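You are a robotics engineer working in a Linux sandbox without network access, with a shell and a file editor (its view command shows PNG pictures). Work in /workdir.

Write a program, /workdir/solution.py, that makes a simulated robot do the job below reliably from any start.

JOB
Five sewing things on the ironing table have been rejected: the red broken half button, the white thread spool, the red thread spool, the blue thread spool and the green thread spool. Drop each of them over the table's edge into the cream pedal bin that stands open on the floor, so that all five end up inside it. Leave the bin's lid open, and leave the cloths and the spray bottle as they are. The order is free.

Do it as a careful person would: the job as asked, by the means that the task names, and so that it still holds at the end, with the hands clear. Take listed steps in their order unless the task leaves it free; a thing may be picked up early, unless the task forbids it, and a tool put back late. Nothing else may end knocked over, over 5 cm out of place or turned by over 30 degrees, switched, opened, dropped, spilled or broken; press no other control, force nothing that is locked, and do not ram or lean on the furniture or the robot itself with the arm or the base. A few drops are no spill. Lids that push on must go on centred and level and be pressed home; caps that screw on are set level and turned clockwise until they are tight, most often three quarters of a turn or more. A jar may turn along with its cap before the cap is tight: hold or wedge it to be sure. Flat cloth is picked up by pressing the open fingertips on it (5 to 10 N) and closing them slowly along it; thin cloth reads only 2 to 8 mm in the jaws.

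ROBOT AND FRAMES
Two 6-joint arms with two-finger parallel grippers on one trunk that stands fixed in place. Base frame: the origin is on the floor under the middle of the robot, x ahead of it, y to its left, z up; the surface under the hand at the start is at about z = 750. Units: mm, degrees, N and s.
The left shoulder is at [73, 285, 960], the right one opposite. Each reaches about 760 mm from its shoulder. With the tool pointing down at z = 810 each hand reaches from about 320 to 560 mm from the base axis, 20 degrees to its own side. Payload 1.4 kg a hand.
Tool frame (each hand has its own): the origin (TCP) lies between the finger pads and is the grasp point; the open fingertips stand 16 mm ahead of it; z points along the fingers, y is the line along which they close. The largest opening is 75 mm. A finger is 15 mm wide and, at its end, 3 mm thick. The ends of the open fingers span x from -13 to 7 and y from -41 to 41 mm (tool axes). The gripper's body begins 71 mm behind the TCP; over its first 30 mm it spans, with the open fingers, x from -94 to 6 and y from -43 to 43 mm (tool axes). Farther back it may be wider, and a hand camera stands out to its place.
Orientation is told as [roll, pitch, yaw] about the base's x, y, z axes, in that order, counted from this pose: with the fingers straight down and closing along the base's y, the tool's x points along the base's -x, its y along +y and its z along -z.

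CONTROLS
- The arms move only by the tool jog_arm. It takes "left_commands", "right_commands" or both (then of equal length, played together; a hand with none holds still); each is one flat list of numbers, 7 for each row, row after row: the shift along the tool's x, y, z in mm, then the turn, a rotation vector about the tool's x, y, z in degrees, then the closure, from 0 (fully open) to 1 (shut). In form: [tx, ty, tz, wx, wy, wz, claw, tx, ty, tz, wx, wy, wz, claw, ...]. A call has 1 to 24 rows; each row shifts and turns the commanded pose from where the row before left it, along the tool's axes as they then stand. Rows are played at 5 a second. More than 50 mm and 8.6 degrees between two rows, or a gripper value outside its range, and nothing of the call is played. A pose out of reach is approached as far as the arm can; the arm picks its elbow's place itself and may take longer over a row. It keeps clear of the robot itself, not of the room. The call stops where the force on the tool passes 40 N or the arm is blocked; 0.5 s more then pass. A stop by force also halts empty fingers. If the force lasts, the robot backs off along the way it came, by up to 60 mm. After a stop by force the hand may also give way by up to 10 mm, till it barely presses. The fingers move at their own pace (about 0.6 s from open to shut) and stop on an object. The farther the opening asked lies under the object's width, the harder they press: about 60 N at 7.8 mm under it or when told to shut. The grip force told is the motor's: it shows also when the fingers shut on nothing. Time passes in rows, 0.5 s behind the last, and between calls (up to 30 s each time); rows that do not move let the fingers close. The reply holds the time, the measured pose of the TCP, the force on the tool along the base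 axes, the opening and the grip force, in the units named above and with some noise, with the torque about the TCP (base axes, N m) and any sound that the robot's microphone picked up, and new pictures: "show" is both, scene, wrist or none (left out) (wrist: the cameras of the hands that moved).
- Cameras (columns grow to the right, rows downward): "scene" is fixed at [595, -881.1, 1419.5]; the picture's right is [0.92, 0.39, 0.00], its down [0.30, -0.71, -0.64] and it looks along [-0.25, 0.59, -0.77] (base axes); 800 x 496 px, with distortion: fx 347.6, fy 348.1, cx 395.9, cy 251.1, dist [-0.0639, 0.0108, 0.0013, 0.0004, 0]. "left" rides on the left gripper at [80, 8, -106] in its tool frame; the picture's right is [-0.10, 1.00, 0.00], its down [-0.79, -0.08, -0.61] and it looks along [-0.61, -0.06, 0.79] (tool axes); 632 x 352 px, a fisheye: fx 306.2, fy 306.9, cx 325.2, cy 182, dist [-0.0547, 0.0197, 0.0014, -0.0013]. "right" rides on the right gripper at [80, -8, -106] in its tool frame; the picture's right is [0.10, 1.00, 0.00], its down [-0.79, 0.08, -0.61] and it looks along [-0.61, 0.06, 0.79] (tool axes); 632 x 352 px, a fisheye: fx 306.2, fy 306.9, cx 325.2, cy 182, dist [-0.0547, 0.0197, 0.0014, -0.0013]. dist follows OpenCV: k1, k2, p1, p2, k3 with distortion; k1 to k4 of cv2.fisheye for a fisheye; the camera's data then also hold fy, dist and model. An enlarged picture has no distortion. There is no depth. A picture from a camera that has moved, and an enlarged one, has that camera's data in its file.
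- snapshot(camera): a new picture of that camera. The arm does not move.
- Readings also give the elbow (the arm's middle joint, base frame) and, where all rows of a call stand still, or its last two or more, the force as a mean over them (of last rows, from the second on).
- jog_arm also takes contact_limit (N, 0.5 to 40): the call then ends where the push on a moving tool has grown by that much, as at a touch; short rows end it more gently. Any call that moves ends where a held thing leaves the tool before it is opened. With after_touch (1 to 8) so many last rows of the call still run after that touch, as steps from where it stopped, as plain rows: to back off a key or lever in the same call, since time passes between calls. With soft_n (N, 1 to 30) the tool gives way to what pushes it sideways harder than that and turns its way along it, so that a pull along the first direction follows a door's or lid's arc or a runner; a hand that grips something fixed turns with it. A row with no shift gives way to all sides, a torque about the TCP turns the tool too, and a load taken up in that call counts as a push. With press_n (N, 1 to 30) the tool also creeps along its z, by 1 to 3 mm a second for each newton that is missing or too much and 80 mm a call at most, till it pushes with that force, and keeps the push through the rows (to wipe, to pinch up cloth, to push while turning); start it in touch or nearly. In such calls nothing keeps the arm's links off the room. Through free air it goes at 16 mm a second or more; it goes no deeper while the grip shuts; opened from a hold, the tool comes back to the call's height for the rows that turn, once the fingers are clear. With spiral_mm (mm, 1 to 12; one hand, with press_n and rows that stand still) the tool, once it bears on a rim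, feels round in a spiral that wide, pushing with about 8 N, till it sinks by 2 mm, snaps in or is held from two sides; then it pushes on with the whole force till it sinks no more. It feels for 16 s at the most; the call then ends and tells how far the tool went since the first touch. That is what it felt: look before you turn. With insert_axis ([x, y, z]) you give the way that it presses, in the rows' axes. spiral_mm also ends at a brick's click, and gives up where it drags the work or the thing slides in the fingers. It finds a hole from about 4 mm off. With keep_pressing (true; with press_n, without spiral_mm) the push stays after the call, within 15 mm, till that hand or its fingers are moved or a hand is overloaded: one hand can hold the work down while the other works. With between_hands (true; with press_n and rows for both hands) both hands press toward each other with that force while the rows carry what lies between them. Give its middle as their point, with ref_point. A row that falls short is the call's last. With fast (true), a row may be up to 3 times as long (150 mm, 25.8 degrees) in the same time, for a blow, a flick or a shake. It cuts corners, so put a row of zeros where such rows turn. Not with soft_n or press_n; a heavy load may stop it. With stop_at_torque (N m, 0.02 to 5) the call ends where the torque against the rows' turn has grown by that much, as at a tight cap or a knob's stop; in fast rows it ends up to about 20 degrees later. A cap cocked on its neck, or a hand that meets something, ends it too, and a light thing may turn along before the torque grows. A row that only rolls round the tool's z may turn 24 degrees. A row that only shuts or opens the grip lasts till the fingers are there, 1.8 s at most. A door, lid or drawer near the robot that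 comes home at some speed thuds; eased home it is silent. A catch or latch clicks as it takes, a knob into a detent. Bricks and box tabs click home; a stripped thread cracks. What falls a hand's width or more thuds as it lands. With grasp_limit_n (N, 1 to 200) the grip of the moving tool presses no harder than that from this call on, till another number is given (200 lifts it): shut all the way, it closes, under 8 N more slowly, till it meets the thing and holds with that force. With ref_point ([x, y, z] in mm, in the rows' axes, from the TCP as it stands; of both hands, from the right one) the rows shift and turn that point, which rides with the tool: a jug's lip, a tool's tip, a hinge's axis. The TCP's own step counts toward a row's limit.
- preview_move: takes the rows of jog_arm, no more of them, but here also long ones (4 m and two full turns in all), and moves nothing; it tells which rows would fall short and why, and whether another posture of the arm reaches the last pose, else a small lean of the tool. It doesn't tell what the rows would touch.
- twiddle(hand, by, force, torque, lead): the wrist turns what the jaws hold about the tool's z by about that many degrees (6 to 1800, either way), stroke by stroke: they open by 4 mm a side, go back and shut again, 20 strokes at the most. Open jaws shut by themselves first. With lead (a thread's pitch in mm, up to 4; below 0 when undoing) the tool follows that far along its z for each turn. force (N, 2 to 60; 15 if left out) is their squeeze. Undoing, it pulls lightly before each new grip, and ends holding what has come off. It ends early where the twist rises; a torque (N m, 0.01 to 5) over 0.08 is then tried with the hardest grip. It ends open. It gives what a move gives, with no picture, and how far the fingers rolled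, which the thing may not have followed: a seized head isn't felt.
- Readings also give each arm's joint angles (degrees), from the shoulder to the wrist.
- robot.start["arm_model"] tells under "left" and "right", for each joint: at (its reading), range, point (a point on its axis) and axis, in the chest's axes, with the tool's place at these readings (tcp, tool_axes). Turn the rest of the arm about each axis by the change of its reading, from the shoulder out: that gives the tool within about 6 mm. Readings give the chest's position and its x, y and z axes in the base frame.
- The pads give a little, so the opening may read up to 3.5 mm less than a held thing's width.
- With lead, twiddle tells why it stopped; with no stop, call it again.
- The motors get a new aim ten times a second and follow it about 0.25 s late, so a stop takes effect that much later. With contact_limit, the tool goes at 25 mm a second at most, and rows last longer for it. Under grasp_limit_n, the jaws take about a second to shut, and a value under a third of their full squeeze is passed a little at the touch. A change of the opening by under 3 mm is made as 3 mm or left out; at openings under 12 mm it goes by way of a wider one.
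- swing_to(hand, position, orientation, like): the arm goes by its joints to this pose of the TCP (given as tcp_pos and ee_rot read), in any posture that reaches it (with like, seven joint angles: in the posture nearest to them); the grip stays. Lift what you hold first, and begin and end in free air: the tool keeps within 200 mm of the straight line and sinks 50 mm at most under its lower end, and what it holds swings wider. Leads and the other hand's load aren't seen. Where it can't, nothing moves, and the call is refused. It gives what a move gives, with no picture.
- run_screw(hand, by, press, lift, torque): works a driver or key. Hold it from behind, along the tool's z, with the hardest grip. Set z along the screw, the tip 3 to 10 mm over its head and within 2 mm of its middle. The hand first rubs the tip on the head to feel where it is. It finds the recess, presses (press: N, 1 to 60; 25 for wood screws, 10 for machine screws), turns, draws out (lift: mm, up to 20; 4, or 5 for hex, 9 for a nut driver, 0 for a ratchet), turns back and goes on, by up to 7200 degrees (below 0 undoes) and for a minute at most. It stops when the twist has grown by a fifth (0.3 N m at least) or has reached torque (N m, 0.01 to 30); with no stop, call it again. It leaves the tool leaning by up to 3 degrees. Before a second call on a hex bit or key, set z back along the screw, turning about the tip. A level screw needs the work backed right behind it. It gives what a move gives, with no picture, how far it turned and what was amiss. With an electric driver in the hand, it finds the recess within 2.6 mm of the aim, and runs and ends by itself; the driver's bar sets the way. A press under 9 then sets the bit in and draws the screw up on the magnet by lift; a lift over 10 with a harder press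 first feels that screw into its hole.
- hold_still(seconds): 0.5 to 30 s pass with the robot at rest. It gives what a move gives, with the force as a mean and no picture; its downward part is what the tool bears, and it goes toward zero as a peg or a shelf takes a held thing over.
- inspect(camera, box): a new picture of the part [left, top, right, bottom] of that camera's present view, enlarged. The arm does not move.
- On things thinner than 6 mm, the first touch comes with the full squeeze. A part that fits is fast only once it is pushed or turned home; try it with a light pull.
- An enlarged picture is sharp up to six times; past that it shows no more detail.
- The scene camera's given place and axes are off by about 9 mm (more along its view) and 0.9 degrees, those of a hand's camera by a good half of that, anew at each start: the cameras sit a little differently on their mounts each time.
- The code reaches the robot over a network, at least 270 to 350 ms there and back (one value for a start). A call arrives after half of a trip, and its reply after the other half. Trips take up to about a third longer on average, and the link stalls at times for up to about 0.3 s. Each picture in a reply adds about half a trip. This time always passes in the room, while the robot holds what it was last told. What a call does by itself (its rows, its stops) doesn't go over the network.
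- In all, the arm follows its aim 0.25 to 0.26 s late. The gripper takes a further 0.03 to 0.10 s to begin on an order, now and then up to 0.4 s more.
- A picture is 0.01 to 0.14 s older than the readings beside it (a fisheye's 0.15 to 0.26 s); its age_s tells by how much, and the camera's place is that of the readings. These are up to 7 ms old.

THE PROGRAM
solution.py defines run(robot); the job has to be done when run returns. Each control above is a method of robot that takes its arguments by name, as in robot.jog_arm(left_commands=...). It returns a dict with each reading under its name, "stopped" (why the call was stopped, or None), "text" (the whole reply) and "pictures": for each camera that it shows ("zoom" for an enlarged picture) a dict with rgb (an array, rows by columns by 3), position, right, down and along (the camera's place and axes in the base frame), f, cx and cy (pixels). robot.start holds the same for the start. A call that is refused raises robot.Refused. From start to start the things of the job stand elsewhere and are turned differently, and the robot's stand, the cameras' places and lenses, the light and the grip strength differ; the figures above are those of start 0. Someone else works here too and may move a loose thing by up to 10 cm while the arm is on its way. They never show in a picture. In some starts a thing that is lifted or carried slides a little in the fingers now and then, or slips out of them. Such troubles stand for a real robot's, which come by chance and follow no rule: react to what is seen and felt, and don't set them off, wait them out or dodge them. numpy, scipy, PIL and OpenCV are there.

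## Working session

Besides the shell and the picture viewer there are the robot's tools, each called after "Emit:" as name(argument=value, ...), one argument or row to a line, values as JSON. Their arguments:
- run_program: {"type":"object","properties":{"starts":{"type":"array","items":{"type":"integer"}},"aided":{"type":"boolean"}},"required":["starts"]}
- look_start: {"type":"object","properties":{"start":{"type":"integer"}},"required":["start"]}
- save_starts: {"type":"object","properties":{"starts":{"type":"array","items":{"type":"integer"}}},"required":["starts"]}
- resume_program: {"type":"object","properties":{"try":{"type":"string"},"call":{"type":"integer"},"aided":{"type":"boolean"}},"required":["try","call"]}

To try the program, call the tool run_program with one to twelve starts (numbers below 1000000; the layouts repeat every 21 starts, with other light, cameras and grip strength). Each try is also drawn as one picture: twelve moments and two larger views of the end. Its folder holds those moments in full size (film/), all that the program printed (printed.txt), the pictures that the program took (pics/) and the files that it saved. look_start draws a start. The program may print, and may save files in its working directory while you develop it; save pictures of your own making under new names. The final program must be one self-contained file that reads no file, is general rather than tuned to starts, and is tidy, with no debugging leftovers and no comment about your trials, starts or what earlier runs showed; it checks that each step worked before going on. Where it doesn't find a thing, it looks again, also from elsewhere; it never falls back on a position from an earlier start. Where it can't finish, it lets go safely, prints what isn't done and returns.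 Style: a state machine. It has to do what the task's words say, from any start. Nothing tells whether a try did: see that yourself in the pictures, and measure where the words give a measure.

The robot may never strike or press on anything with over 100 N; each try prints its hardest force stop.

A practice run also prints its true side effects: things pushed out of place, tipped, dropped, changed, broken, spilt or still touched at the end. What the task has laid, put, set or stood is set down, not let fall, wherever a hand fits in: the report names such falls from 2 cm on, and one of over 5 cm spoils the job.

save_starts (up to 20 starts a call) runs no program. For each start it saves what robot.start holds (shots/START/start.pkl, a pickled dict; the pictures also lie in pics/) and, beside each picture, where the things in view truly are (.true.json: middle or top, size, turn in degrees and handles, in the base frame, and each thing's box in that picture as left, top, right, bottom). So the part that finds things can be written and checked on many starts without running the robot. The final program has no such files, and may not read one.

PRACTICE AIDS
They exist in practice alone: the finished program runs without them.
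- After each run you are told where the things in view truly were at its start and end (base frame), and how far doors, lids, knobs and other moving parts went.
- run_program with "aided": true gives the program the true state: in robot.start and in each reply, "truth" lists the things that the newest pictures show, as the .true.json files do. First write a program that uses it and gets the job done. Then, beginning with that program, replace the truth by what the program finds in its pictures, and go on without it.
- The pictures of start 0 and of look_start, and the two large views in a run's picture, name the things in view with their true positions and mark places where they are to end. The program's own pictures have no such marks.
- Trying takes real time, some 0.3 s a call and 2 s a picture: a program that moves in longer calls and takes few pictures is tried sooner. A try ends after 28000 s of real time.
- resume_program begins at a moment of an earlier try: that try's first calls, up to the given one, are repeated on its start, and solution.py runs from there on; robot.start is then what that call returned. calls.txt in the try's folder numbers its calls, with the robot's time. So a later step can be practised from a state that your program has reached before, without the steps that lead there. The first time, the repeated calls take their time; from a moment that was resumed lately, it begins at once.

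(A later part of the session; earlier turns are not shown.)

View /workdir/view/a.png

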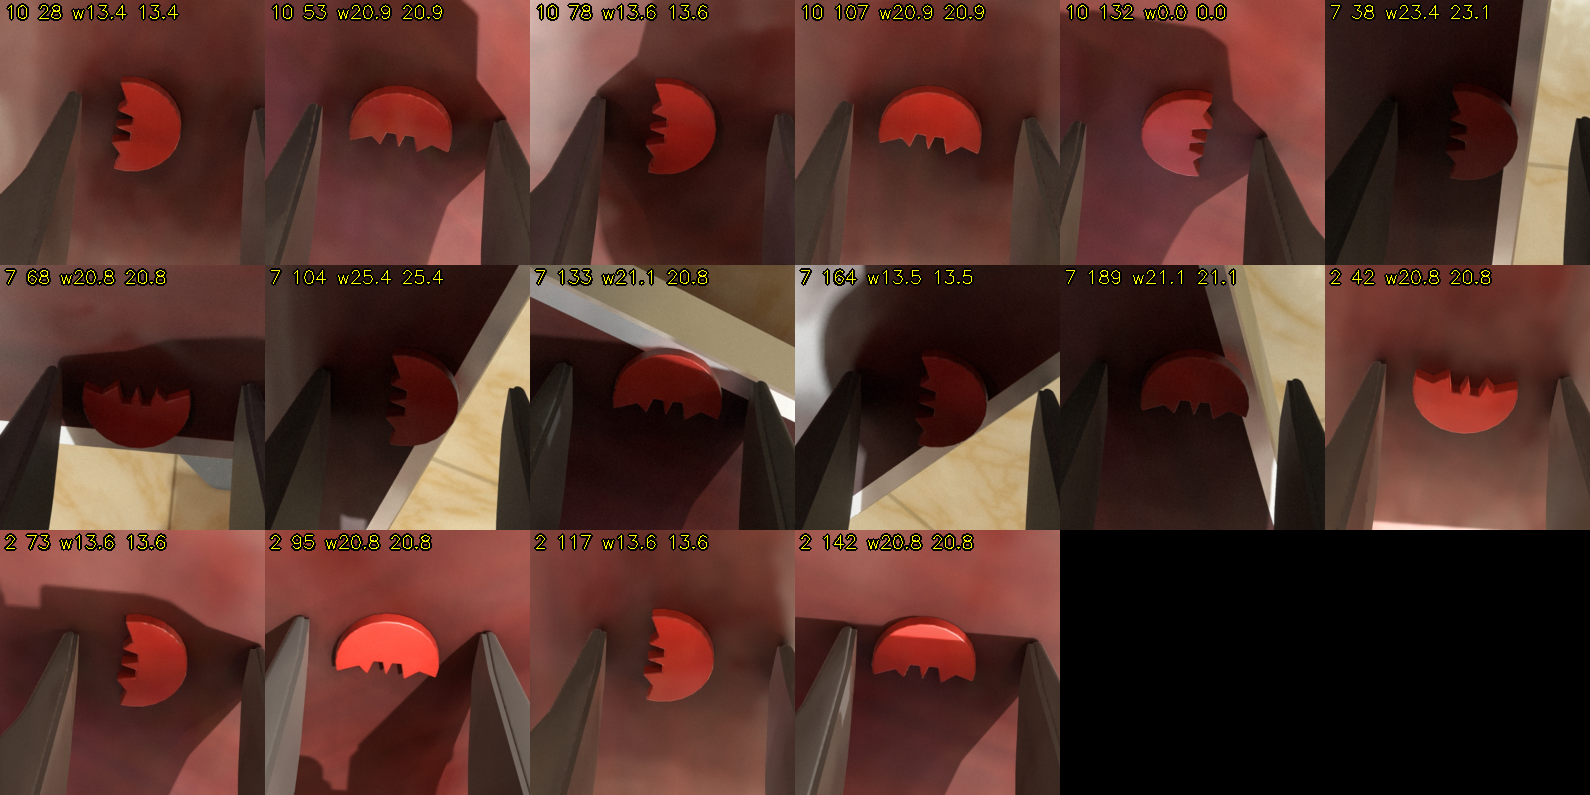

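```bash
cd /workdir; ls; ls src dev; wc -l src/*.py; cat src/10_head.py src/20_plan.py
```

```text
dev
pics
runs
shots
solution.py
src
start0
view
dev:
Z.pkl
bot.pkl
build.py
det0.pkl
det1.pkl
e1.py
e2.py
e3.py
e4.py
e5.py
e6.py
e7.py
e8.py
e9.py
ed.py
ex_button.py
explib.py
geo.py
hooks.py
jl.py
lay.py
lg.py
mont.py
mounts.pkl
p1.py
rec.py
s3.py
s4.py
spoolfits.pkl
summ.py
t1.py
t10.py
t11.py
t2.py
t3.py
t4.py
t5.py
t6.py
t7.py
t8.py
t9.py
tr.py
u1.py
u2.py
u3.py
u4.py
v3.py
v4.py
v5.py
v6.py
x1.py
x2.py
x3.py

src:
10_head.py
20_plan.py
30_view.py
32_shapes.py
34_fit.py
36_find.py
40_hand.py
50_moves.py
60_job.py
   92 src/10_head.py
  166 src/20_plan.py
   90 src/30_view.py
   55 src/32_shapes.py
   82 src/34_fit.py
  154 src/36_find.py
   97 src/40_hand.py
  137 src/50_moves.py
  373 src/60_job.py
 1246 total
"""Drop four thread spools and a broken half button from the ironing table into the pedal bin.

The right hand does the job, guided by its own camera. Lengths are in mm and angles in degrees,
in the base frame. A pose is [x, y, z, roll, pitch, yaw], as the robot reads it.
"""
import math
from dataclasses import dataclass, replace
from functools import cached_property

import cv2
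import numpy as np
from scipy.spatial.transform import Rotation

TABLE_Z = 750.0
SPOOL_RADIUS, SPOOL_HEIGHT, FLANGE_THICKNESS, HOLE_RADIUS = 14.0, 42.0, 3.0, 3.2
THREAD_RADIUS, THREAD_LENGTH = 12.7, 29.5
BUTTON_RADIUS, BUTTON_HEIGHT = 11.0, 3.0
# Half of the button's broken edge, from the middle of its circle; x points to its round side.
BUTTON_BREAK = np.array([[-2.7, 10.7, 0], [-1.2, 6.7, 0], [-3.2, 4.1, 0], [0.4, 3, 0], [0.4, 1.1, 0],
                         [-3, 0, 0]])
BIN_RADIUS, BIN_HEIGHT = 116.5, 345.0
LID_RADIUS, LID_OUT, LID_UP, LID_LEAN = 126.0, 135.5, 129.0, 5.0

FULL_OPENING = 75.0
TIP_AHEAD = 15.0
CAMERA_IN_TOOL = np.array([80.0, -8.0, -106.0])
WIDE_DISLIKE = 0.5
UP = np.array([0.0, 0.0, 1.0])
FINGERS_DOWN = np.diag([-1.0, 1.0, -1.0])

# A finger in the tool frame, with y counted outward from its pad.
FINGER_INNER_EDGE = np.array([[6, 0, 15], [-5, 0, 15.3], [-14, 0.3, 5.5], [-25, 1, -8]])
FINGER_OUTER_EDGE = np.array([[6, 3, 15], [6, 7.5, -11.5], [6, 14, -28.4]])
FINGER_CORNERS = np.vstack([FINGER_INNER_EDGE, FINGER_OUTER_EDGE,
                            [[6, 28, -45], [6, 28, -71], [6, 0, -71], [-90, 0, -71], [-90, 0, -45]]])


def heading(degrees):
    """The level unit vector(s) at this angle from the base's x axis."""
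    angle = np.radians(degrees)
    return np.stack([np.cos(angle), np.sin(angle), np.zeros_like(angle)], axis=-1)


def bearing(vector):
    return np.degrees(np.arctan2(vector[..., 1], vector[..., 0]))


def wrap(degrees, period=360.0):
    return (degrees + period / 2) % period - period / 2


def level_distance(a, b):
    return np.hypot(a[..., 0] - b[..., 0], a[..., 1] - b[..., 1])


def grid(*values):
    """Every combination of the given values, one to a row."""
    return np.stack(np.meshgrid(*values, indexing="ij"), -1).reshape(-1, len(values)).astype(float)


def tool_axes(poses):
    """The tool's axes, as the columns of a matrix, for each pose."""
    turns = Rotation.from_euler("xyz", poses[..., 3:].reshape(-1, 3), degrees=True)
    return turns.as_matrix().reshape(*poses.shape[:-1], 3, 3) @ FINGERS_DOWN


def shifted(poses, shift):
    moved = np.array(poses, float)
    moved[..., :3] += shift
    return moved


def backed_off(poses, distance):
    return shifted(poses, -distance * tool_axes(poses)[..., 2])


def breed(cost, starts, spread, rounds=20, brood=80):
    """Look for the cheapest values: keep the best, and vary them less and less.

    `cost` takes a batch of trials and the present share of `spread`.
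    """
    random = np.random.default_rng(0)
    best = starts[np.argsort(cost(starts, 1.0))[:12]]
    for share in np.geomspace(1.0, 0.05, rounds):
        first, second, third = best[random.integers(len(best), size=(3, brood))]
        noise = random.normal(size=first.shape) * (random.random(first.shape) < 0.6)
        trials = np.concatenate([best, first + (second - third) / 2 + share * noise * spread])
        costs = cost(trials, share)
        best = trials[np.argsort(costs)[:8]]
    return best[0], costs.min()


# ---------------------------------------------------------------- reach and clearance

SHOULDER = np.array([60.0, -300.0, 960.0])
SHOULDER_OFFSET, UPPER_ARM, FOREARM, WRIST_LINK, ELBOW_OFFSET = 20.0, 264.0, 252.3, 74.0, 13.8
WRIST_IN_TOOL = np.array([-44.0, 0.0, -166.3])
PLATFORM_MIDDLE, PLATFORM_HALF = np.array([40.0, 0.0, 830.0]), np.array([120.0, 440.0, 30.0])
LEFT_PARK = np.array([240.0, 470.0, 990.0, 0.0, 0.0, 40.0])

# Balls (x, y, z, radius) that cover the hand, in the tool frame; a finger's y counts from its pad.
FINGER_BALLS = np.array([[0, 1, 8, 7], [-5, 3, -6, 11], [-22, 3, -8, 8], [-8, 8, -26, 14],
                         [-38, 6, -25, 11], [-8, 14, -50, 16], [-35, 14, -48, 16],
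                         [-60, 14, -48, 15], [-83, 14, -50, 14]], float)
BODY_BALLS = np.array([[x, y, -77, 20] for x in (-11, -44, -77) for y in (-27, 27)]
                      + [[-44, 0, z, 32] for z in (-105, -140, -175)]
                      + [[20, -4, -119, 10], [50, -6, -117, 10], [87, -8, -114, 20]], float)
ARM_RADII = np.array([42, 48, 48, 48, 48, 55], float)


def solve_arm(poses):
    """Degrees to the nearest joint limit (below 0: out of reach), and the middles of ARM_RADII."""
    axes = tool_axes(poses)
    along = axes[..., 2]
    wrist = poses[..., :3] + axes @ WRIST_IN_TOOL
    swing = bearing(wrist - SHOULDER)
    out, side = heading(swing), heading(swing + 90)
    pitch = np.arctan2((along * out).sum(-1), along[..., 2]) % (2 * np.pi)
    link = np.sin(pitch)[..., None] * out + np.cos(pitch)[..., None] * UP
    front = np.cross(link, side)
    knuckle = wrist - WRIST_LINK * link
    root = SHOULDER + SHOULDER_OFFSET * out
    span = np.linalg.norm(knuckle - root, axis=-1)
    bend = np.arccos(np.clip((span ** 2 - UPPER_ARM ** 2 - FOREARM ** 2)
                             / (2 * UPPER_ARM * FOREARM), -1, 1))
    lift = (np.arctan2(((knuckle - root) * out).sum(-1), (knuckle - root)[..., 2])
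            - np.arctan2(FOREARM * np.sin(bend), UPPER_ARM + FOREARM * np.cos(bend)))
    nod = np.degrees(pitch - lift - bend) - ELBOW_OFFSET
    roll = np.degrees(np.arctan2((axes[..., 1] * front).sum(-1), -(axes[..., 0] * front).sum(-1)))
    room = np.min([(UPPER_ARM + FOREARM - 4 - span) / 2, 155 - np.degrees(bend), 86 - np.abs(nod),
                   108 - np.degrees(lift), 114 - np.abs(roll), 95 - np.abs(swing)], axis=0)
    elbow = root + UPPER_ARM * (np.sin(lift)[..., None] * out + np.cos(lift)[..., None] * UP)
    forearm = [knuckle + share * (elbow - knuckle) for share in np.linspace(0, 1, 5)]
    return room, np.stack([wrist + 65 * front, *forearm], axis=-2)


@dataclass
class Post:
    """An upright cylinder, drawn out by `stretch` to both sides, to be given `keep` mm of room."""
    place: np.ndarray
    radius: float
    low: float
    high: float
    keep: float
    stretch: float = 0.0
    turn: float = 0.0

    def distance(self, points):
        dx, dy = points[..., 0] - float(self.place[0]), points[..., 1] - float(self.place[1])
        cos, sin = heading(self.turn)[:2].tolist()
        lengthwise = np.maximum(np.abs(dx * cos + dy * sin) - self.stretch, 0)
        aside = np.hypot(lengthwise, dy * cos - dx * sin) - self.radius
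        above = np.maximum(points[..., 2] - self.high, self.low - points[..., 2])
        return (np.hypot(np.maximum(aside, 0), np.maximum(above, 0))
                + np.minimum(np.maximum(aside, above), 0))


ROBOT_POSTS = [Post(SHOULDER, 42, 860, 1230, 25), Post(np.array([-25.0, 0.0]), 25, 860, 1600, 25),
               Post(LEFT_PARK[:3] + 40 * heading(LEFT_PARK[5]), 130, 980, 1400, 30)]


def bottle_posts(place):
    """The spray bottle's body, shoulders, neck and head, whichever way it is turned."""
    return [Post(place, radius, TABLE_Z + low, TABLE_Z + high, 42)
            for radius, low, high in ((41, 0, 90), (31, 90, 122), (18, 122, 165), (54, 165, 225))]


def lid_post(rim, hinge):
    return Post(rim + (LID_OUT + 15) * heading(hinge), 20, 0, BIN_HEIGHT + 2 * LID_UP + 12, 70,
                LID_RADIUS - 15, hinge + 90)


def table_post(edge, inward):
    """Everything behind the table's edge, down to the floor."""
    return Post(edge + 295 * heading(inward), 300, 0, TABLE_Z, 55, 1000, inward + 90)


class Space:
    """Where the hand may go, among the given posts, at one opening and with or without a load."""

    LEAST_GAP = 3.0

    def __init__(self, posts, opening=FULL_OPENING, floor=TABLE_Z + 18, loaded=False):
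        fingers = FINGER_BALLS + [0, opening / 2, 0, 0]
        load = [[0, 0, 15, 15]] if loaded else np.empty((0, 4))
        self.balls = np.vstack([fingers, fingers * [1, -1, 1, 1], BODY_BALLS, load])
        self.posts, self.floor, self.loaded = posts, floor, loaded

    def judge(self, poses):
        """For each pose: by how much it breaks a limit (0 if it doesn't), and how cramped it is."""
        room, arm = solve_arm(poses)
        hand = np.float32(poses[..., None, :3] + self.balls[:, :3] @ np.swapaxes(tool_axes(poses), -1, -2))
        centres = np.concatenate([hand, arm], axis=-2).astype(np.float32)
        radii = np.r_[self.balls[:, 3], ARM_RADII].astype(np.float32)
        outside = np.maximum(np.abs(hand - PLATFORM_MIDDLE) - PLATFORM_HALF, 0)
        gaps = [((np.linalg.norm(outside, axis=-1) - self.balls[:, 3]).min(-1), 22)]
        gaps += [((post.distance(hand) - self.balls[:, 3]).min(-1), post.keep) for post in ROBOT_POSTS]
        gaps += [((post.distance(centres) - radii).min(-1), post.keep) for post in self.posts]
        sunk = self.floor - (centres[..., 2] - radii).min(-1)
        fault = np.maximum(-room, 0) + np.maximum(sunk, 0)
        cramp = np.maximum(1 - room / 8, 0) ** 2 / 4
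        for gap, keep in gaps:
            fault = fault + np.maximum(self.LEAST_GAP - gap, 0)
            cramp = cramp + np.maximum(1 - gap / keep, 0) ** 2
        return fault, cramp

    def choose(self, stages, dislike, starts, spread):
        """The best way to do a move, as a row of poses, and each pose's fault.

        `stages` makes the rows of poses from a batch of trials, and `dislike` rates the trials.
        """
        def cost(trials, _):
            fault, cramp = self.judge(stages(trials))
            return dislike(trials) + 20 * fault.sum(-1) + 10 * cramp.max(-1) + 3 * cramp.mean(-1)

        poses = stages(breed(cost, starts, spread, rounds=14)[0][None])[0]
        return poses, self.judge(poses)[0]

    def route(self, start, goal):
        """Waypoints from start to goal: short, clear, and low with a load. None if there are none."""
        ends = np.array([start, goal])
        end_fault, end_cramp = self.judge(ends)
        allowed = end_fault[0] + 0.5
        fault, cramp = self.judge(np.linspace(start, goal, 60))
        if fault.max() <= allowed and cramp.max() <= end_cramp.max() + 0.02:
            return ends
        straight = np.linspace(start, goal, 5)

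        def bent(trials):
            """A trial shifts each of three inner waypoints, and all of them together."""
            shifts = trials.reshape(-1, 4, 6)
            return straight + np.pad(shifts[:, :3] + shifts[:, 3:], ((0, 0), (1, 1), (0, 0)))

        found = []
        for side in (0, 1, -1, 2):
            first = np.zeros((4, 6))
            first[:3, :3] = 90 * side * heading(bearing(straight[1:-1, :3] - SHOULDER))
            best, _ = breed(lambda trials, _: self._cost(bent(trials), 8), first.reshape(1, -1),
                            np.tile([30, 30, 22, 6, 6, 16], 4), rounds=28, brood=70)
            if self.judge(self._along(bent(best), 30))[0].max() <= allowed:
                found.append(bent(best))
        return min(found, key=lambda paths: self._cost(paths, 30)[0])[0] if found else None

    @staticmethod
    def _along(paths, count):
        share = (np.arange(count)[:, None] + 0.5) / count
        return paths[..., :-1, None, :] * (1 - share) + paths[..., 1:, None, :] * share

    def _cost(self, paths, count):
        poses = self._along(paths, count)
        fault, cramp = self.judge(poses)
        rate = 1 + 40 * cramp + 10 * fault
        if self.loaded:
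            rate += np.maximum(poses[..., 2] - paths[:, [0, -1], 2].max(), 0) / 40
        steps = np.linalg.norm(np.diff(paths, axis=1) * [1, 1, 1, 2.5, 2.5, 1], axis=-1)
        return (steps * rate.mean(-1)).sum(-1) + 1500 * cramp.max((1, 2)) + 100 * fault.max((1, 2))
```

```bash
cd /workdir; cat src/30_view.py src/32_shapes.py src/34_fit.py
```

```text
# ---------------------------------------------------------------- pictures

FAINTEST_EDGE = 0.03


def smoothed(image, sigma):
    return cv2.GaussianBlur(image, (0, 0), sigma)


def edge_field(rgb, sigma=1.0):
    """Each edge's direction, as a unit vector of twice its angle, whatever its contrast."""
    smooth = np.log(smoothed(rgb, sigma) + 15)
    along = (cv2.Sobel(smooth, -1, 0, 1) - 1j * cv2.Sobel(smooth, -1, 1, 0)) / 8
    strongest = cv2.dilate((np.abs(along) ** 2).sum(-1), np.ones((5, 5)))
    field = (along ** 2).sum(-1) / (strongest + FAINTEST_EDGE ** 2)
    return np.dstack([field.real, field.imag])


class View:
    """A picture of the hand camera, whole or enlarged. Pixels are complex: column + 1j * row."""

    def __init__(self, picture, pose, opening, mount=(0.0, 0.0, 0.0)):
        self.picture, self.pose, self.opening = picture, pose, opening
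        self.rgb = picture["rgb"].astype(np.float32)
        self.axes = np.array([picture["right"], picture["down"], picture["along"]], float).T
        self.place = picture["position"] + tool_axes(pose) @ mount
        self.focal = picture["f"], picture.get("fy", picture["f"])
        self.middle = complex(picture["cx"], picture["cy"])
        self.fisheye = np.r_[picture["dist"][::-1], 1] if picture.get("model") == "fisheye" else None
        self._edges = {}

    def project(self, points):
        x, y, z = np.moveaxis(((points - self.place) @ self.axes).astype(np.float32), -1, 0)
        if self.fisheye is None:
            scale = 1 / np.maximum(z, 1)
        else:
            aside = np.hypot(x, y) + 1e-6
            angle = np.arctan2(aside, z)
            scale = np.minimum(angle, 1.5)
            scale = scale * np.polyval(self.fisheye.astype(np.float32), scale ** 2) / aside
        return self.middle + scale * (self.focal[0] * x + 1j * self.focal[1] * y)

    def sample(self, image, pixels):
        """The image's values at the pixels; 0 outside of it."""
        flat = np.asarray(pixels, np.complex64).ravel()
        rows = np.resize(flat, (len(flat) // 1000 + 1, 1000))
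        values = cv2.remap(image, rows.real, rows.imag, cv2.INTER_LINEAR)
        return values.reshape(-1, *image.shape[2:])[:len(flat)].reshape(pixels.shape + image.shape[2:])

    def plan(self, points):
        """The colours at these points, and whether they are in sight."""
        pixels = self.project(points)
        return self.sample(self.rgb, pixels), self.sample(self.open_part, pixels) > 0.5

    def from_tool(self, points):
        return self.pose[:3] + points @ tool_axes(self.pose).T

    @cached_property
    def open_part(self):
        """1 where the room is seen, 0 on the gripper and outside of the lens's circle."""
        height, width = self.rgb.shape[:2]
        mask = np.ones((height, width), np.float32)
        if self.fisheye is not None:
            pixels = np.arange(width) + 1j * np.arange(height)[:, None]
            mask *= np.abs(pixels - self.middle) < 1.03 * self.focal[0]
        for side in (1, -1):
            corners = (FINGER_CORNERS + [0, self.opening / 2, 0]) * [1, side, 1]
            pixels = self.project(self.from_tool(corners))
            hull = cv2.convexHull(np.c_[pixels.real, pixels.imag].round().astype(np.int32))
            cv2.fillConvexPoly(mask, hull, 0)
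        return cv2.erode(mask, np.ones((5, 5)))

    @cached_property
    def all_edges(self):
        return edge_field(self.rgb)

    def agreement(self, outline, blur, on_gripper=False):
        """How well the picture's edges run along an outline: about 1 if they all do, 0 by chance."""
        blur = float(2 ** np.round(np.log2(max(blur, 1))))
        if (blur, on_gripper) not in self._edges:
            field = self.all_edges if on_gripper else self.all_edges * self.open_part[..., None]
            self._edges[blur, on_gripper] = smoothed(field, blur) * math.hypot(1, blur)
        points, directions, weights = outline
        pixels = self.project(points)
        steps = (self.project(points + directions) - pixels) ** 2
        field = self.sample(self._edges[blur, on_gripper], pixels)
        along = (field[..., 0] * steps.real + field[..., 1] * steps.imag) / (np.abs(steps) + 1e-6)
        return (along * weights).sum(-1) / np.sum(np.broadcast_to(weights, along.shape), -1)


# ---------------------------------------------------------------- outlines of the things
# An outline is (points, directions, weights); leading axes run over the trials of a fit.

def unit(vectors):
    return vectors / (np.linalg.norm(vectors, axis=-1, keepdims=True) + 1e-9)


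def joined(*outlines):
    parts = [np.broadcast_arrays(points, directions, np.asarray(weights, float)[..., None])
             for points, directions, weights in outlines]
    points, directions, weights = (np.concatenate(part, axis=-2) for part in zip(*parts))
    return points, directions, weights[..., 0]


def arc(centre, first, second, radius, count, span=360):
    """Part of a circle in the plane of two unit vectors, with its middle toward the first."""
    cos, sin, _ = heading(span * ((np.arange(count) + 0.5) / count - 0.5)).T[..., None]
    first, second = first[..., None, :], second[..., None, :]
    return centre[..., None, :] + radius * (cos * first + sin * second), cos * second - sin * first, 1


def line(start, end, count):
    step = (end - start)[..., None, :]
    return start[..., None, :] + step * (np.arange(count)[:, None] + 0.5) / count, unit(step), 1


def finger_outline(opening):
    edges = [(edge + [0, opening / 2, 0]) * [1, side, 1]
             for edge in (FINGER_INNER_EDGE, FINGER_OUTER_EDGE) for side in (1, -1)]
    edges += [np.array([inner[0], outer[0]]) for inner, outer in zip(edges[:2], edges[2:])]
    return joined(*[line(a, b, int(np.linalg.norm(b - a) / 2) + 3)
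                    for edge in edges for a, b in zip(edge, edge[1:])])


def spool_outline(middle, axis, eye):
    """The flanges, the hole and the thread's sides, as far as they are seen from `eye`."""
    axis = axis * np.where(((eye - middle) * axis).sum(-1, keepdims=True) < 0, -1, 1)
    aside = unit(np.cross(axis, eye - middle))
    facing = np.cross(aside, axis)
    near, far = middle + axis * SPOOL_HEIGHT / 2, middle - axis * SPOOL_HEIGHT / 2
    thread = axis * THREAD_LENGTH / 2
    points, directions, _ = joined(
        arc(near - FLANGE_THICKNESS * axis, facing, aside, SPOOL_RADIUS, 10, 150),
        arc(middle - thread, facing, aside, THREAD_RADIUS, 14, 160),
        arc(far, facing, aside, SPOOL_RADIUS, 16, 190),
        *[line(middle - thread + side * aside, middle + thread + side * aside, 12)
          for side in (THREAD_RADIUS, -THREAD_RADIUS)])
    rays = points - eye
    reach = ((near - eye) * axis).sum(-1)[..., None] / ((rays * axis[..., None, :]).sum(-1) - 1e-6)
    off_face = np.linalg.norm(eye + rays * reach[..., None] - near[..., None, :], axis=-1)
    return joined((points, directions, np.clip(off_face - SPOOL_RADIUS, 0, 1)),
                  arc(near, facing, aside, SPOOL_RADIUS, 40),
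                  arc(near + 0.6 * axis, facing, aside, HOLE_RADIUS, 14))


def standing_outline(top, frame, eye):
    return spool_outline(top - frame[..., 2] * SPOOL_HEIGHT / 2, frame[..., 2], eye)


def lying_outline(middle, frame, eye):
    return spool_outline(middle, frame[..., 0], eye)


def button_outline(centre, frame, _):
    corners = np.vstack([BUTTON_BREAK, BUTTON_BREAK[-2::-1] * [1, -1, 1]])
    corners = [centre + frame @ corner for corner in corners]
    return joined(arc(centre, frame[..., 0], frame[..., 1], BUTTON_RADIUS, 30, 206),
                  *[line(a, b, 3) for a, b in zip(corners, corners[1:])])


def rim_outline(centre, frame, _):
    return joined(arc(centre, frame[..., 0], frame[..., 1], BIN_RADIUS, 60))


def open_bin_outline(centre, frame, eye):
    """The rim, and the lid that stands on its hinge at the frame's x side."""
    out, aside, up = np.moveaxis(frame, -1, 0)
    lid = arc(centre + LID_OUT * out + LID_UP * up, up + np.radians(LID_LEAN) * out, aside,
              LID_RADIUS, 70, 300)
    return joined(rim_outline(centre, frame, eye), lid)


@dataclass(frozen=True)
class Shape:
    """A kind of thing: its outline, the height of its own origin, and how to search for it."""
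    outline: callable
    z: float
    step: float
    turns: range


STANDING_SPOOL = Shape(standing_outline, TABLE_Z + SPOOL_HEIGHT, 1.5, range(1))
LYING_SPOOL = Shape(lying_outline, TABLE_Z + SPOOL_RADIUS, 2.0, range(0, 180, 12))
BUTTON = Shape(button_outline, TABLE_Z + BUTTON_HEIGHT, 1.0, range(0, 360, 15))
RIM = Shape(rim_outline, BIN_HEIGHT, 6.0, range(1))


@dataclass
class Sighting:
    """Where a thing was seen, how it is turned about the upright, and how well its outline fitted."""
    shape: Shape
    place: np.ndarray
    turn: float
    score: float = 0.0
    frame: np.ndarray = None

    def levelled(self):
        """The same, at the height that such a thing has on the table."""
        return replace(self, place=np.r_[self.place[:2], self.shape.z])


def fit(view, shape, guess, reach):
    """Lay the shape's outline on the picture's edges, within `reach` of the guessed place.

    The camera's place and lean are only roughly known, so the depth and the lean are fitted too.
    """
    distance = np.linalg.norm(guess - view.place)
    ray = unit(guess - view.place)
    aside = unit(np.cross(ray, view.axes[:, 1]))
    basis = np.array([aside, np.cross(ray, aside), ray])
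    blur = 0.5 * shape.step * view.focal[0] / distance
    doubt = np.array([np.inf, np.inf, 6 + distance / 25, 4, 4, np.inf])

    def placed(trials):
        return guess + trials[..., :3] @ basis, tool_axes(trials) @ FINGERS_DOWN

    def cost(trials, share):
        outline = shape.outline(*placed(trials), view.place)
        return 0.008 * ((trials / doubt) ** 2).sum(-1) - view.agreement(outline, blur * share)

    shifts = np.arange(-reach, reach + 0.1, shape.step)
    spread = [shape.step / 2, shape.step / 2, doubt[2] / 2, 2, 2, shape.turns.step / 2]
    best, least = breed(cost, grid(shifts, shifts, [-doubt[2], 0, doubt[2]], [0], [0], shape.turns), spread)
    place, frame = placed(best)
    return Sighting(shape, place, best[5], -least, frame)
```

```bash
cd /workdir; cat src/36_find.py src/40_hand.py
```

```text
# ---------------------------------------------------------------- finding the things

TABLE_AREA = np.arange(120, 740, 1.5), np.arange(-600, 360, 1.5)


def plan_points(xs, ys, z):
    """Points of a level plane, laid out as a picture with columns along x and rows along y."""
    return np.dstack([*np.meshgrid(xs, ys), np.full((len(ys), len(xs)), z)])


def table_plan(view, z):
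    """The picture as if seen from above, at one height: points, colours, and what is seen well."""
    points = plan_points(*TABLE_AREA, z)
    colours, seen = view.plan(points)
    return points, colours, seen & (level_distance(points, view.place) < 2.2 * (view.place[2] - z))


def peaks(points, response, least, count):
    tops = (response > least) & (response == cv2.dilate(response, np.ones((13, 13))))
    return points[tops][np.argsort(-response[tops])[:count]]


def edge_guesses(view, shape):
    """The places on the table where edges best suggest the shape, as it looks from above."""
    points, colours, seen = table_plan(view, shape.z)
    field = edge_field(colours, 0.6) * cv2.erode(np.float32(seen), np.ones((3, 3)))[..., None]
    step, half = points[0, 1, 0] - points[0, 0, 0], 20
    response = np.zeros(seen.shape, np.float32)
    for turn in shape.turns:
        frame = Rotation.from_euler("z", turn, degrees=True).as_matrix()
        spots, directions, weights = shape.outline(np.zeros(3), frame, np.array([1, 1, 1e4]))
        stencil = np.zeros((2 * half + 1, 2 * half + 1), np.complex64)
        columns, rows = (half + spots[:, :2] / step).round().astype(int).T
        np.add.at(stencil, (rows, columns), weights * (directions @ [1, 1j, 0]) ** 2 / weights.sum())
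        match = sum(cv2.filter2D(field[..., k], -1, smoothed(part, 0.5))
                    for k, part in enumerate((stencil.real, stencil.imag)))
        response = np.maximum(response, match)
    return peaks(points, response * seen, 0.12, 10)


def shows_spool(view, sighting):
    """Whether a fitted spool has a bright flange with a dark hole in it."""
    face = view.plan(arc(sighting.place, *sighting.frame.T[:2], 8.5, 12)[0])[0]
    hole = view.plan(sighting.place[None])[0]
    return sighting.score > 0.3 and np.percentile(face.min(-1), 20) > 1.25 * (hole.max() + 1)


def find_spools(view):
    spools = []
    for sighting in sorted((fit(view, STANDING_SPOOL, guess, 3) for guess in edge_guesses(view, STANDING_SPOOL)),
                           key=lambda sighting: -sighting.score):
        apart = all(level_distance(sighting.place, other.place) > 25 for other in spools)
        if apart and shows_spool(view, sighting):
            spools.append(sighting)
    return spools


def thread_colours(view, spool):
    """The colours' names, from the one that the spool's thread is most like to the least."""
    axis = spool.frame[:, 2]
    middle = spool.place - axis * SPOOL_HEIGHT * 0.6
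    aside = unit(np.cross(axis, view.place - middle))
    colours, _ = view.plan(arc(middle, np.cross(aside, axis), aside, THREAD_RADIUS, 9, 80)[0])
    red, green, blue = np.log(np.median(colours, axis=0) + 5)
    likeness = {"white": 0.2, "red": red - max(green, blue) - 0.3, "green": green - max(red, blue) + 0.1,
                "blue": blue - max(red, green) + 0.1}
    return sorted(likeness, key=likeness.get, reverse=True)


def redness(colours):
    red, green, blue = np.moveaxis(colours, -1, 0)
    return np.maximum(red - green - np.abs(green - blue), 0)


def button_guesses(view):
    """The places of spots of the button's size that are lighter or redder than what is round them."""
    points, colours, seen = table_plan(view, BUTTON.z)
    colours = smoothed(colours, 0.7)
    cues = np.dstack([colours[..., 0], 2 * redness(colours)])
    small, large = (cv2.morphologyEx(cues, cv2.MORPH_OPEN, cv2.getStructuringElement(cv2.MORPH_ELLIPSE, size))
                    for size in ((5, 5), (15, 15)))
    spots = np.minimum(np.maximum(small - large, 0).sum(-1), 30 + 3 * redness(colours))
    return peaks(points, (smoothed(spots, 2.5) - smoothed(spots, 8)) * seen, 6, 3)


def find_mount(views):
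    """How far the hand camera sits from its told place, in the tool frame, judged by the fingers."""
    def cost(trials, share):
        total = 0
        for view in views:
            points, directions, weights = finger_outline(view.opening)
            outline = view.from_tool(points - trials[:, None]), directions @ tool_axes(view.pose).T, weights
            total = total + view.agreement(outline, 3 * share, on_gripper=True)
        return -total

    shifts = np.arange(-16, 17, 2)
    return breed(cost, grid(shifts, shifts, shifts), [2, 2, 2])[0]


def find_bottle(view):
    """The bottle's place, where green at every height lies under an orange collar, and the share that does."""
    layers = [(5, 16), (30, 20), (55, 20), (80, 20), (105, 16), (130, 12), (147, 8)] + [(158, 8)] * 3
    votes = 0
    for height, radius in layers:
        points = plan_points(TABLE_AREA[0][::2], TABLE_AREA[1][::2], TABLE_Z + height)
        colours, seen = view.plan(points)
        red, green, blue = np.moveaxis(colours, -1, 0)
        if height < 150:
            matches = green > 1.2 * np.maximum(red, blue) + 3
        else:
            matches = (red > 1.35 * green) & (green > 1.7 * blue + 5)
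        votes = votes + smoothed(np.float32(np.where(seen, matches, 0.15)), radius / 3) / len(layers)
    return points.reshape(-1, 3)[votes.argmax()], votes.max()


def find_rim(view):
    """The open bin's rim, round a dark disc. Its score is how dark the disc is against the floor."""
    points = plan_points(np.arange(-100, 900, 6), np.arange(-1000, 300, 6), BIN_HEIGHT)
    colours, seen = view.plan(points)
    dark = np.float32(np.where(seen, colours.max(-1) < 42, 0.3))
    radii = 6 * np.hypot(*np.mgrid[-28:29, -28:29])
    inside, around = np.float32(radii < 110), np.float32((radii > 138) & (radii < 165))
    response = cv2.filter2D(dark, -1, inside / inside.sum() - around / around.sum())
    return fit(view, RIM, points.reshape(-1, 3)[response.argmax()], 24), response.max()


HINGES = np.arange(0, 360, 4)


def hinge_votes(view, rim):
    """How well the open lid fits the picture, for each of HINGES."""
    leans = np.arange(-4.5, 5, 1.5)
    trials = grid([0], [0], [0], leans, leans, HINGES)
    outline = open_bin_outline(rim + trials[:, :3], tool_axes(trials) @ FINGERS_DOWN, view.place)
    scores = view.agreement(outline, 1) - 0.008 * ((trials[:, 3:5] / 4) ** 2).sum(-1)
    return scores.reshape(-1, len(HINGES)).max(0)


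def find_table_edge(view, rim, bottle):
    """The straight edge between the bin and the bottle: a point of it, the way inward, and a score."""
    foot = np.r_[rim[:2], TABLE_Z]

    def cost(trials, share):
        inward, along = heading(trials[:, 0]), heading(trials[:, 0] + 90)
        middle = foot + trials[:, 1:] * inward
        unlikely = (np.abs(((bottle - middle) * inward).sum(-1) - 65) > 60) | (trials[:, 1] < 20)
        edge = joined(line(middle - 170 * along, middle + 170 * along, 60))
        return 0.3 * unlikely - view.agreement(edge, 3 * share)

    starts = grid(bearing(bottle - foot) + np.arange(-70, 71, 1.5), np.arange(20, 320, 2))
    (inward, distance), least = breed(cost, starts, [1, 2], rounds=10)
    return foot + distance * heading(inward), inward, -least


# ---------------------------------------------------------------- moving a hand

class Setback(Exception):
    """A step did not work."""


class Hand:
    """One arm and its camera. `aim` is the pose it was last told, `pose` the one it reads."""

    PACE, SLOW_PACE, ROW_TURN, ROWS_A_CALL = 36.0, 14.0, 7.0, 24
    MOST_LAG = np.array([6, 6, 9, 1.2, 1.2, 1.0])
    ZOOM_HALF = 55

    def __init__(self, robot, side):
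        self.robot, self.side = robot, side
        self.opening, self.mount, self.heard_thud = FULL_OPENING, np.zeros(3), False
        self.aim = np.zeros(6)
        self._read(robot.start)
        self.aim = self.pose

    def _read(self, reply):
        self.pose = np.r_[reply[self.side + "_tcp_pos"], reply[self.side + "_ee_rot"]]
        self.pose[5] = self.aim[5] + wrap(self.pose[5] - self.aim[5])
        self.width = reply[self.side + "_grip_width"]
        self.heard_thud |= "thud" in str(reply.get("heard"))

    def play(self, poses, **options):
        """Play a row to each pose. Gives the reason if not all of them were played, else None."""
        chain = np.vstack([self.aim, poses])
        axes = tool_axes(chain)
        before = np.swapaxes(axes[:-1], 1, 2)
        rows = np.c_[np.einsum("nij,nj->ni", before, np.diff(chain[:, :3], axis=0)),
                     Rotation.from_matrix(before @ axes[1:]).as_rotvec(degrees=True),
                     np.full(len(poses), 1 - self.opening / FULL_OPENING)]
        reply = self.robot.jog_arm(**{self.side + "_commands": rows.ravel().tolist()}, **options)
        self.aim = chain[-1]
        self._read(reply)
        trouble = reply["stopped"] or next((key for key in reply if "out of reach" in key), None)
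        if trouble:
            self.aim = self.pose
        return trouble

    def follow(self, path, pace=PACE):
        """Go along the waypoints, easing in and out; `pace` is in mm a row."""
        corners = np.vstack([self.aim, path])
        steps = np.diff(corners, axis=0)
        lengths = np.maximum(np.linalg.norm(steps[:, :3], axis=1) / pace,
                             np.linalg.norm(steps[:, 3:], axis=1) / self.ROW_TURN)
        marks = np.r_[0, np.cumsum(lengths + 1e-6)]
        calls = int(np.ceil(marks[-1] / (self.ROWS_A_CALL - 3)))
        share = marks[-1] / calls
        count = int(np.ceil(share)) + 2
        speeds = np.minimum(np.minimum(np.arange(1, count + 1), np.arange(count, 0, -1)), 3)
        for call in range(calls):
            at = share * (call + np.cumsum(speeds) / speeds.sum())
            trouble = self.play(np.array([np.interp(at, marks, column) for column in corners.T]).T)
            if trouble:
                raise Setback(f"a move ended early: {trouble}")

    def settle(self, goal):
        """Go to a pose nearby, and push the aim on until the soft joints have about got there."""
        for _ in range(3):
            self.follow([self.aim + goal - self.pose], self.SLOW_PACE)
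            if np.linalg.norm((goal - self.pose)[:3]) < 3:
                break

    def come_down_by(self, shift):
        """Shift the aim by way of a loop from above, so that the joints' friction acts alike each time."""
        aim = shifted(self.aim, shift)
        above = shifted(aim, 22 * UP)
        rise = shifted(self.aim, max(above[2] - self.aim[2], 0) * UP)
        self.follow([rise, shifted(above, -12 * heading(bearing(aim[:3] - SHOULDER))), above, aim], pace=6)

    def catch_up(self):
        """Keep the aim near the reading: a row that fell a little short is not always reported."""
        self.aim = self.pose + np.clip(self.aim - self.pose, -self.MOST_LAG, self.MOST_LAG)

    def set_opening(self, opening, **options):
        self.opening = opening
        self.play([self.aim], **options)

    def wait(self, seconds):
        self._read(self.robot.hold_still(seconds=seconds))

    def look(self):
        picture = self.robot.snapshot(camera=self.side)["pictures"][self.side]
        return View(picture, self.pose, self.width, self.mount)

    def zoom(self, view, point):
        """An enlarged picture of what lies round a point in the present view."""
        pixel, half = view.project(point), self.ZOOM_HALF
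        middle = np.clip([pixel.real, pixel.imag], half, np.array(view.rgb.shape[1::-1]) - half)
        box = np.r_[middle - half, middle + half].astype(int).tolist()
        picture = self.robot.inspect(camera=self.side, box=box)["pictures"]["zoom"]
        return View(picture, self.pose, self.width, self.mount)
```

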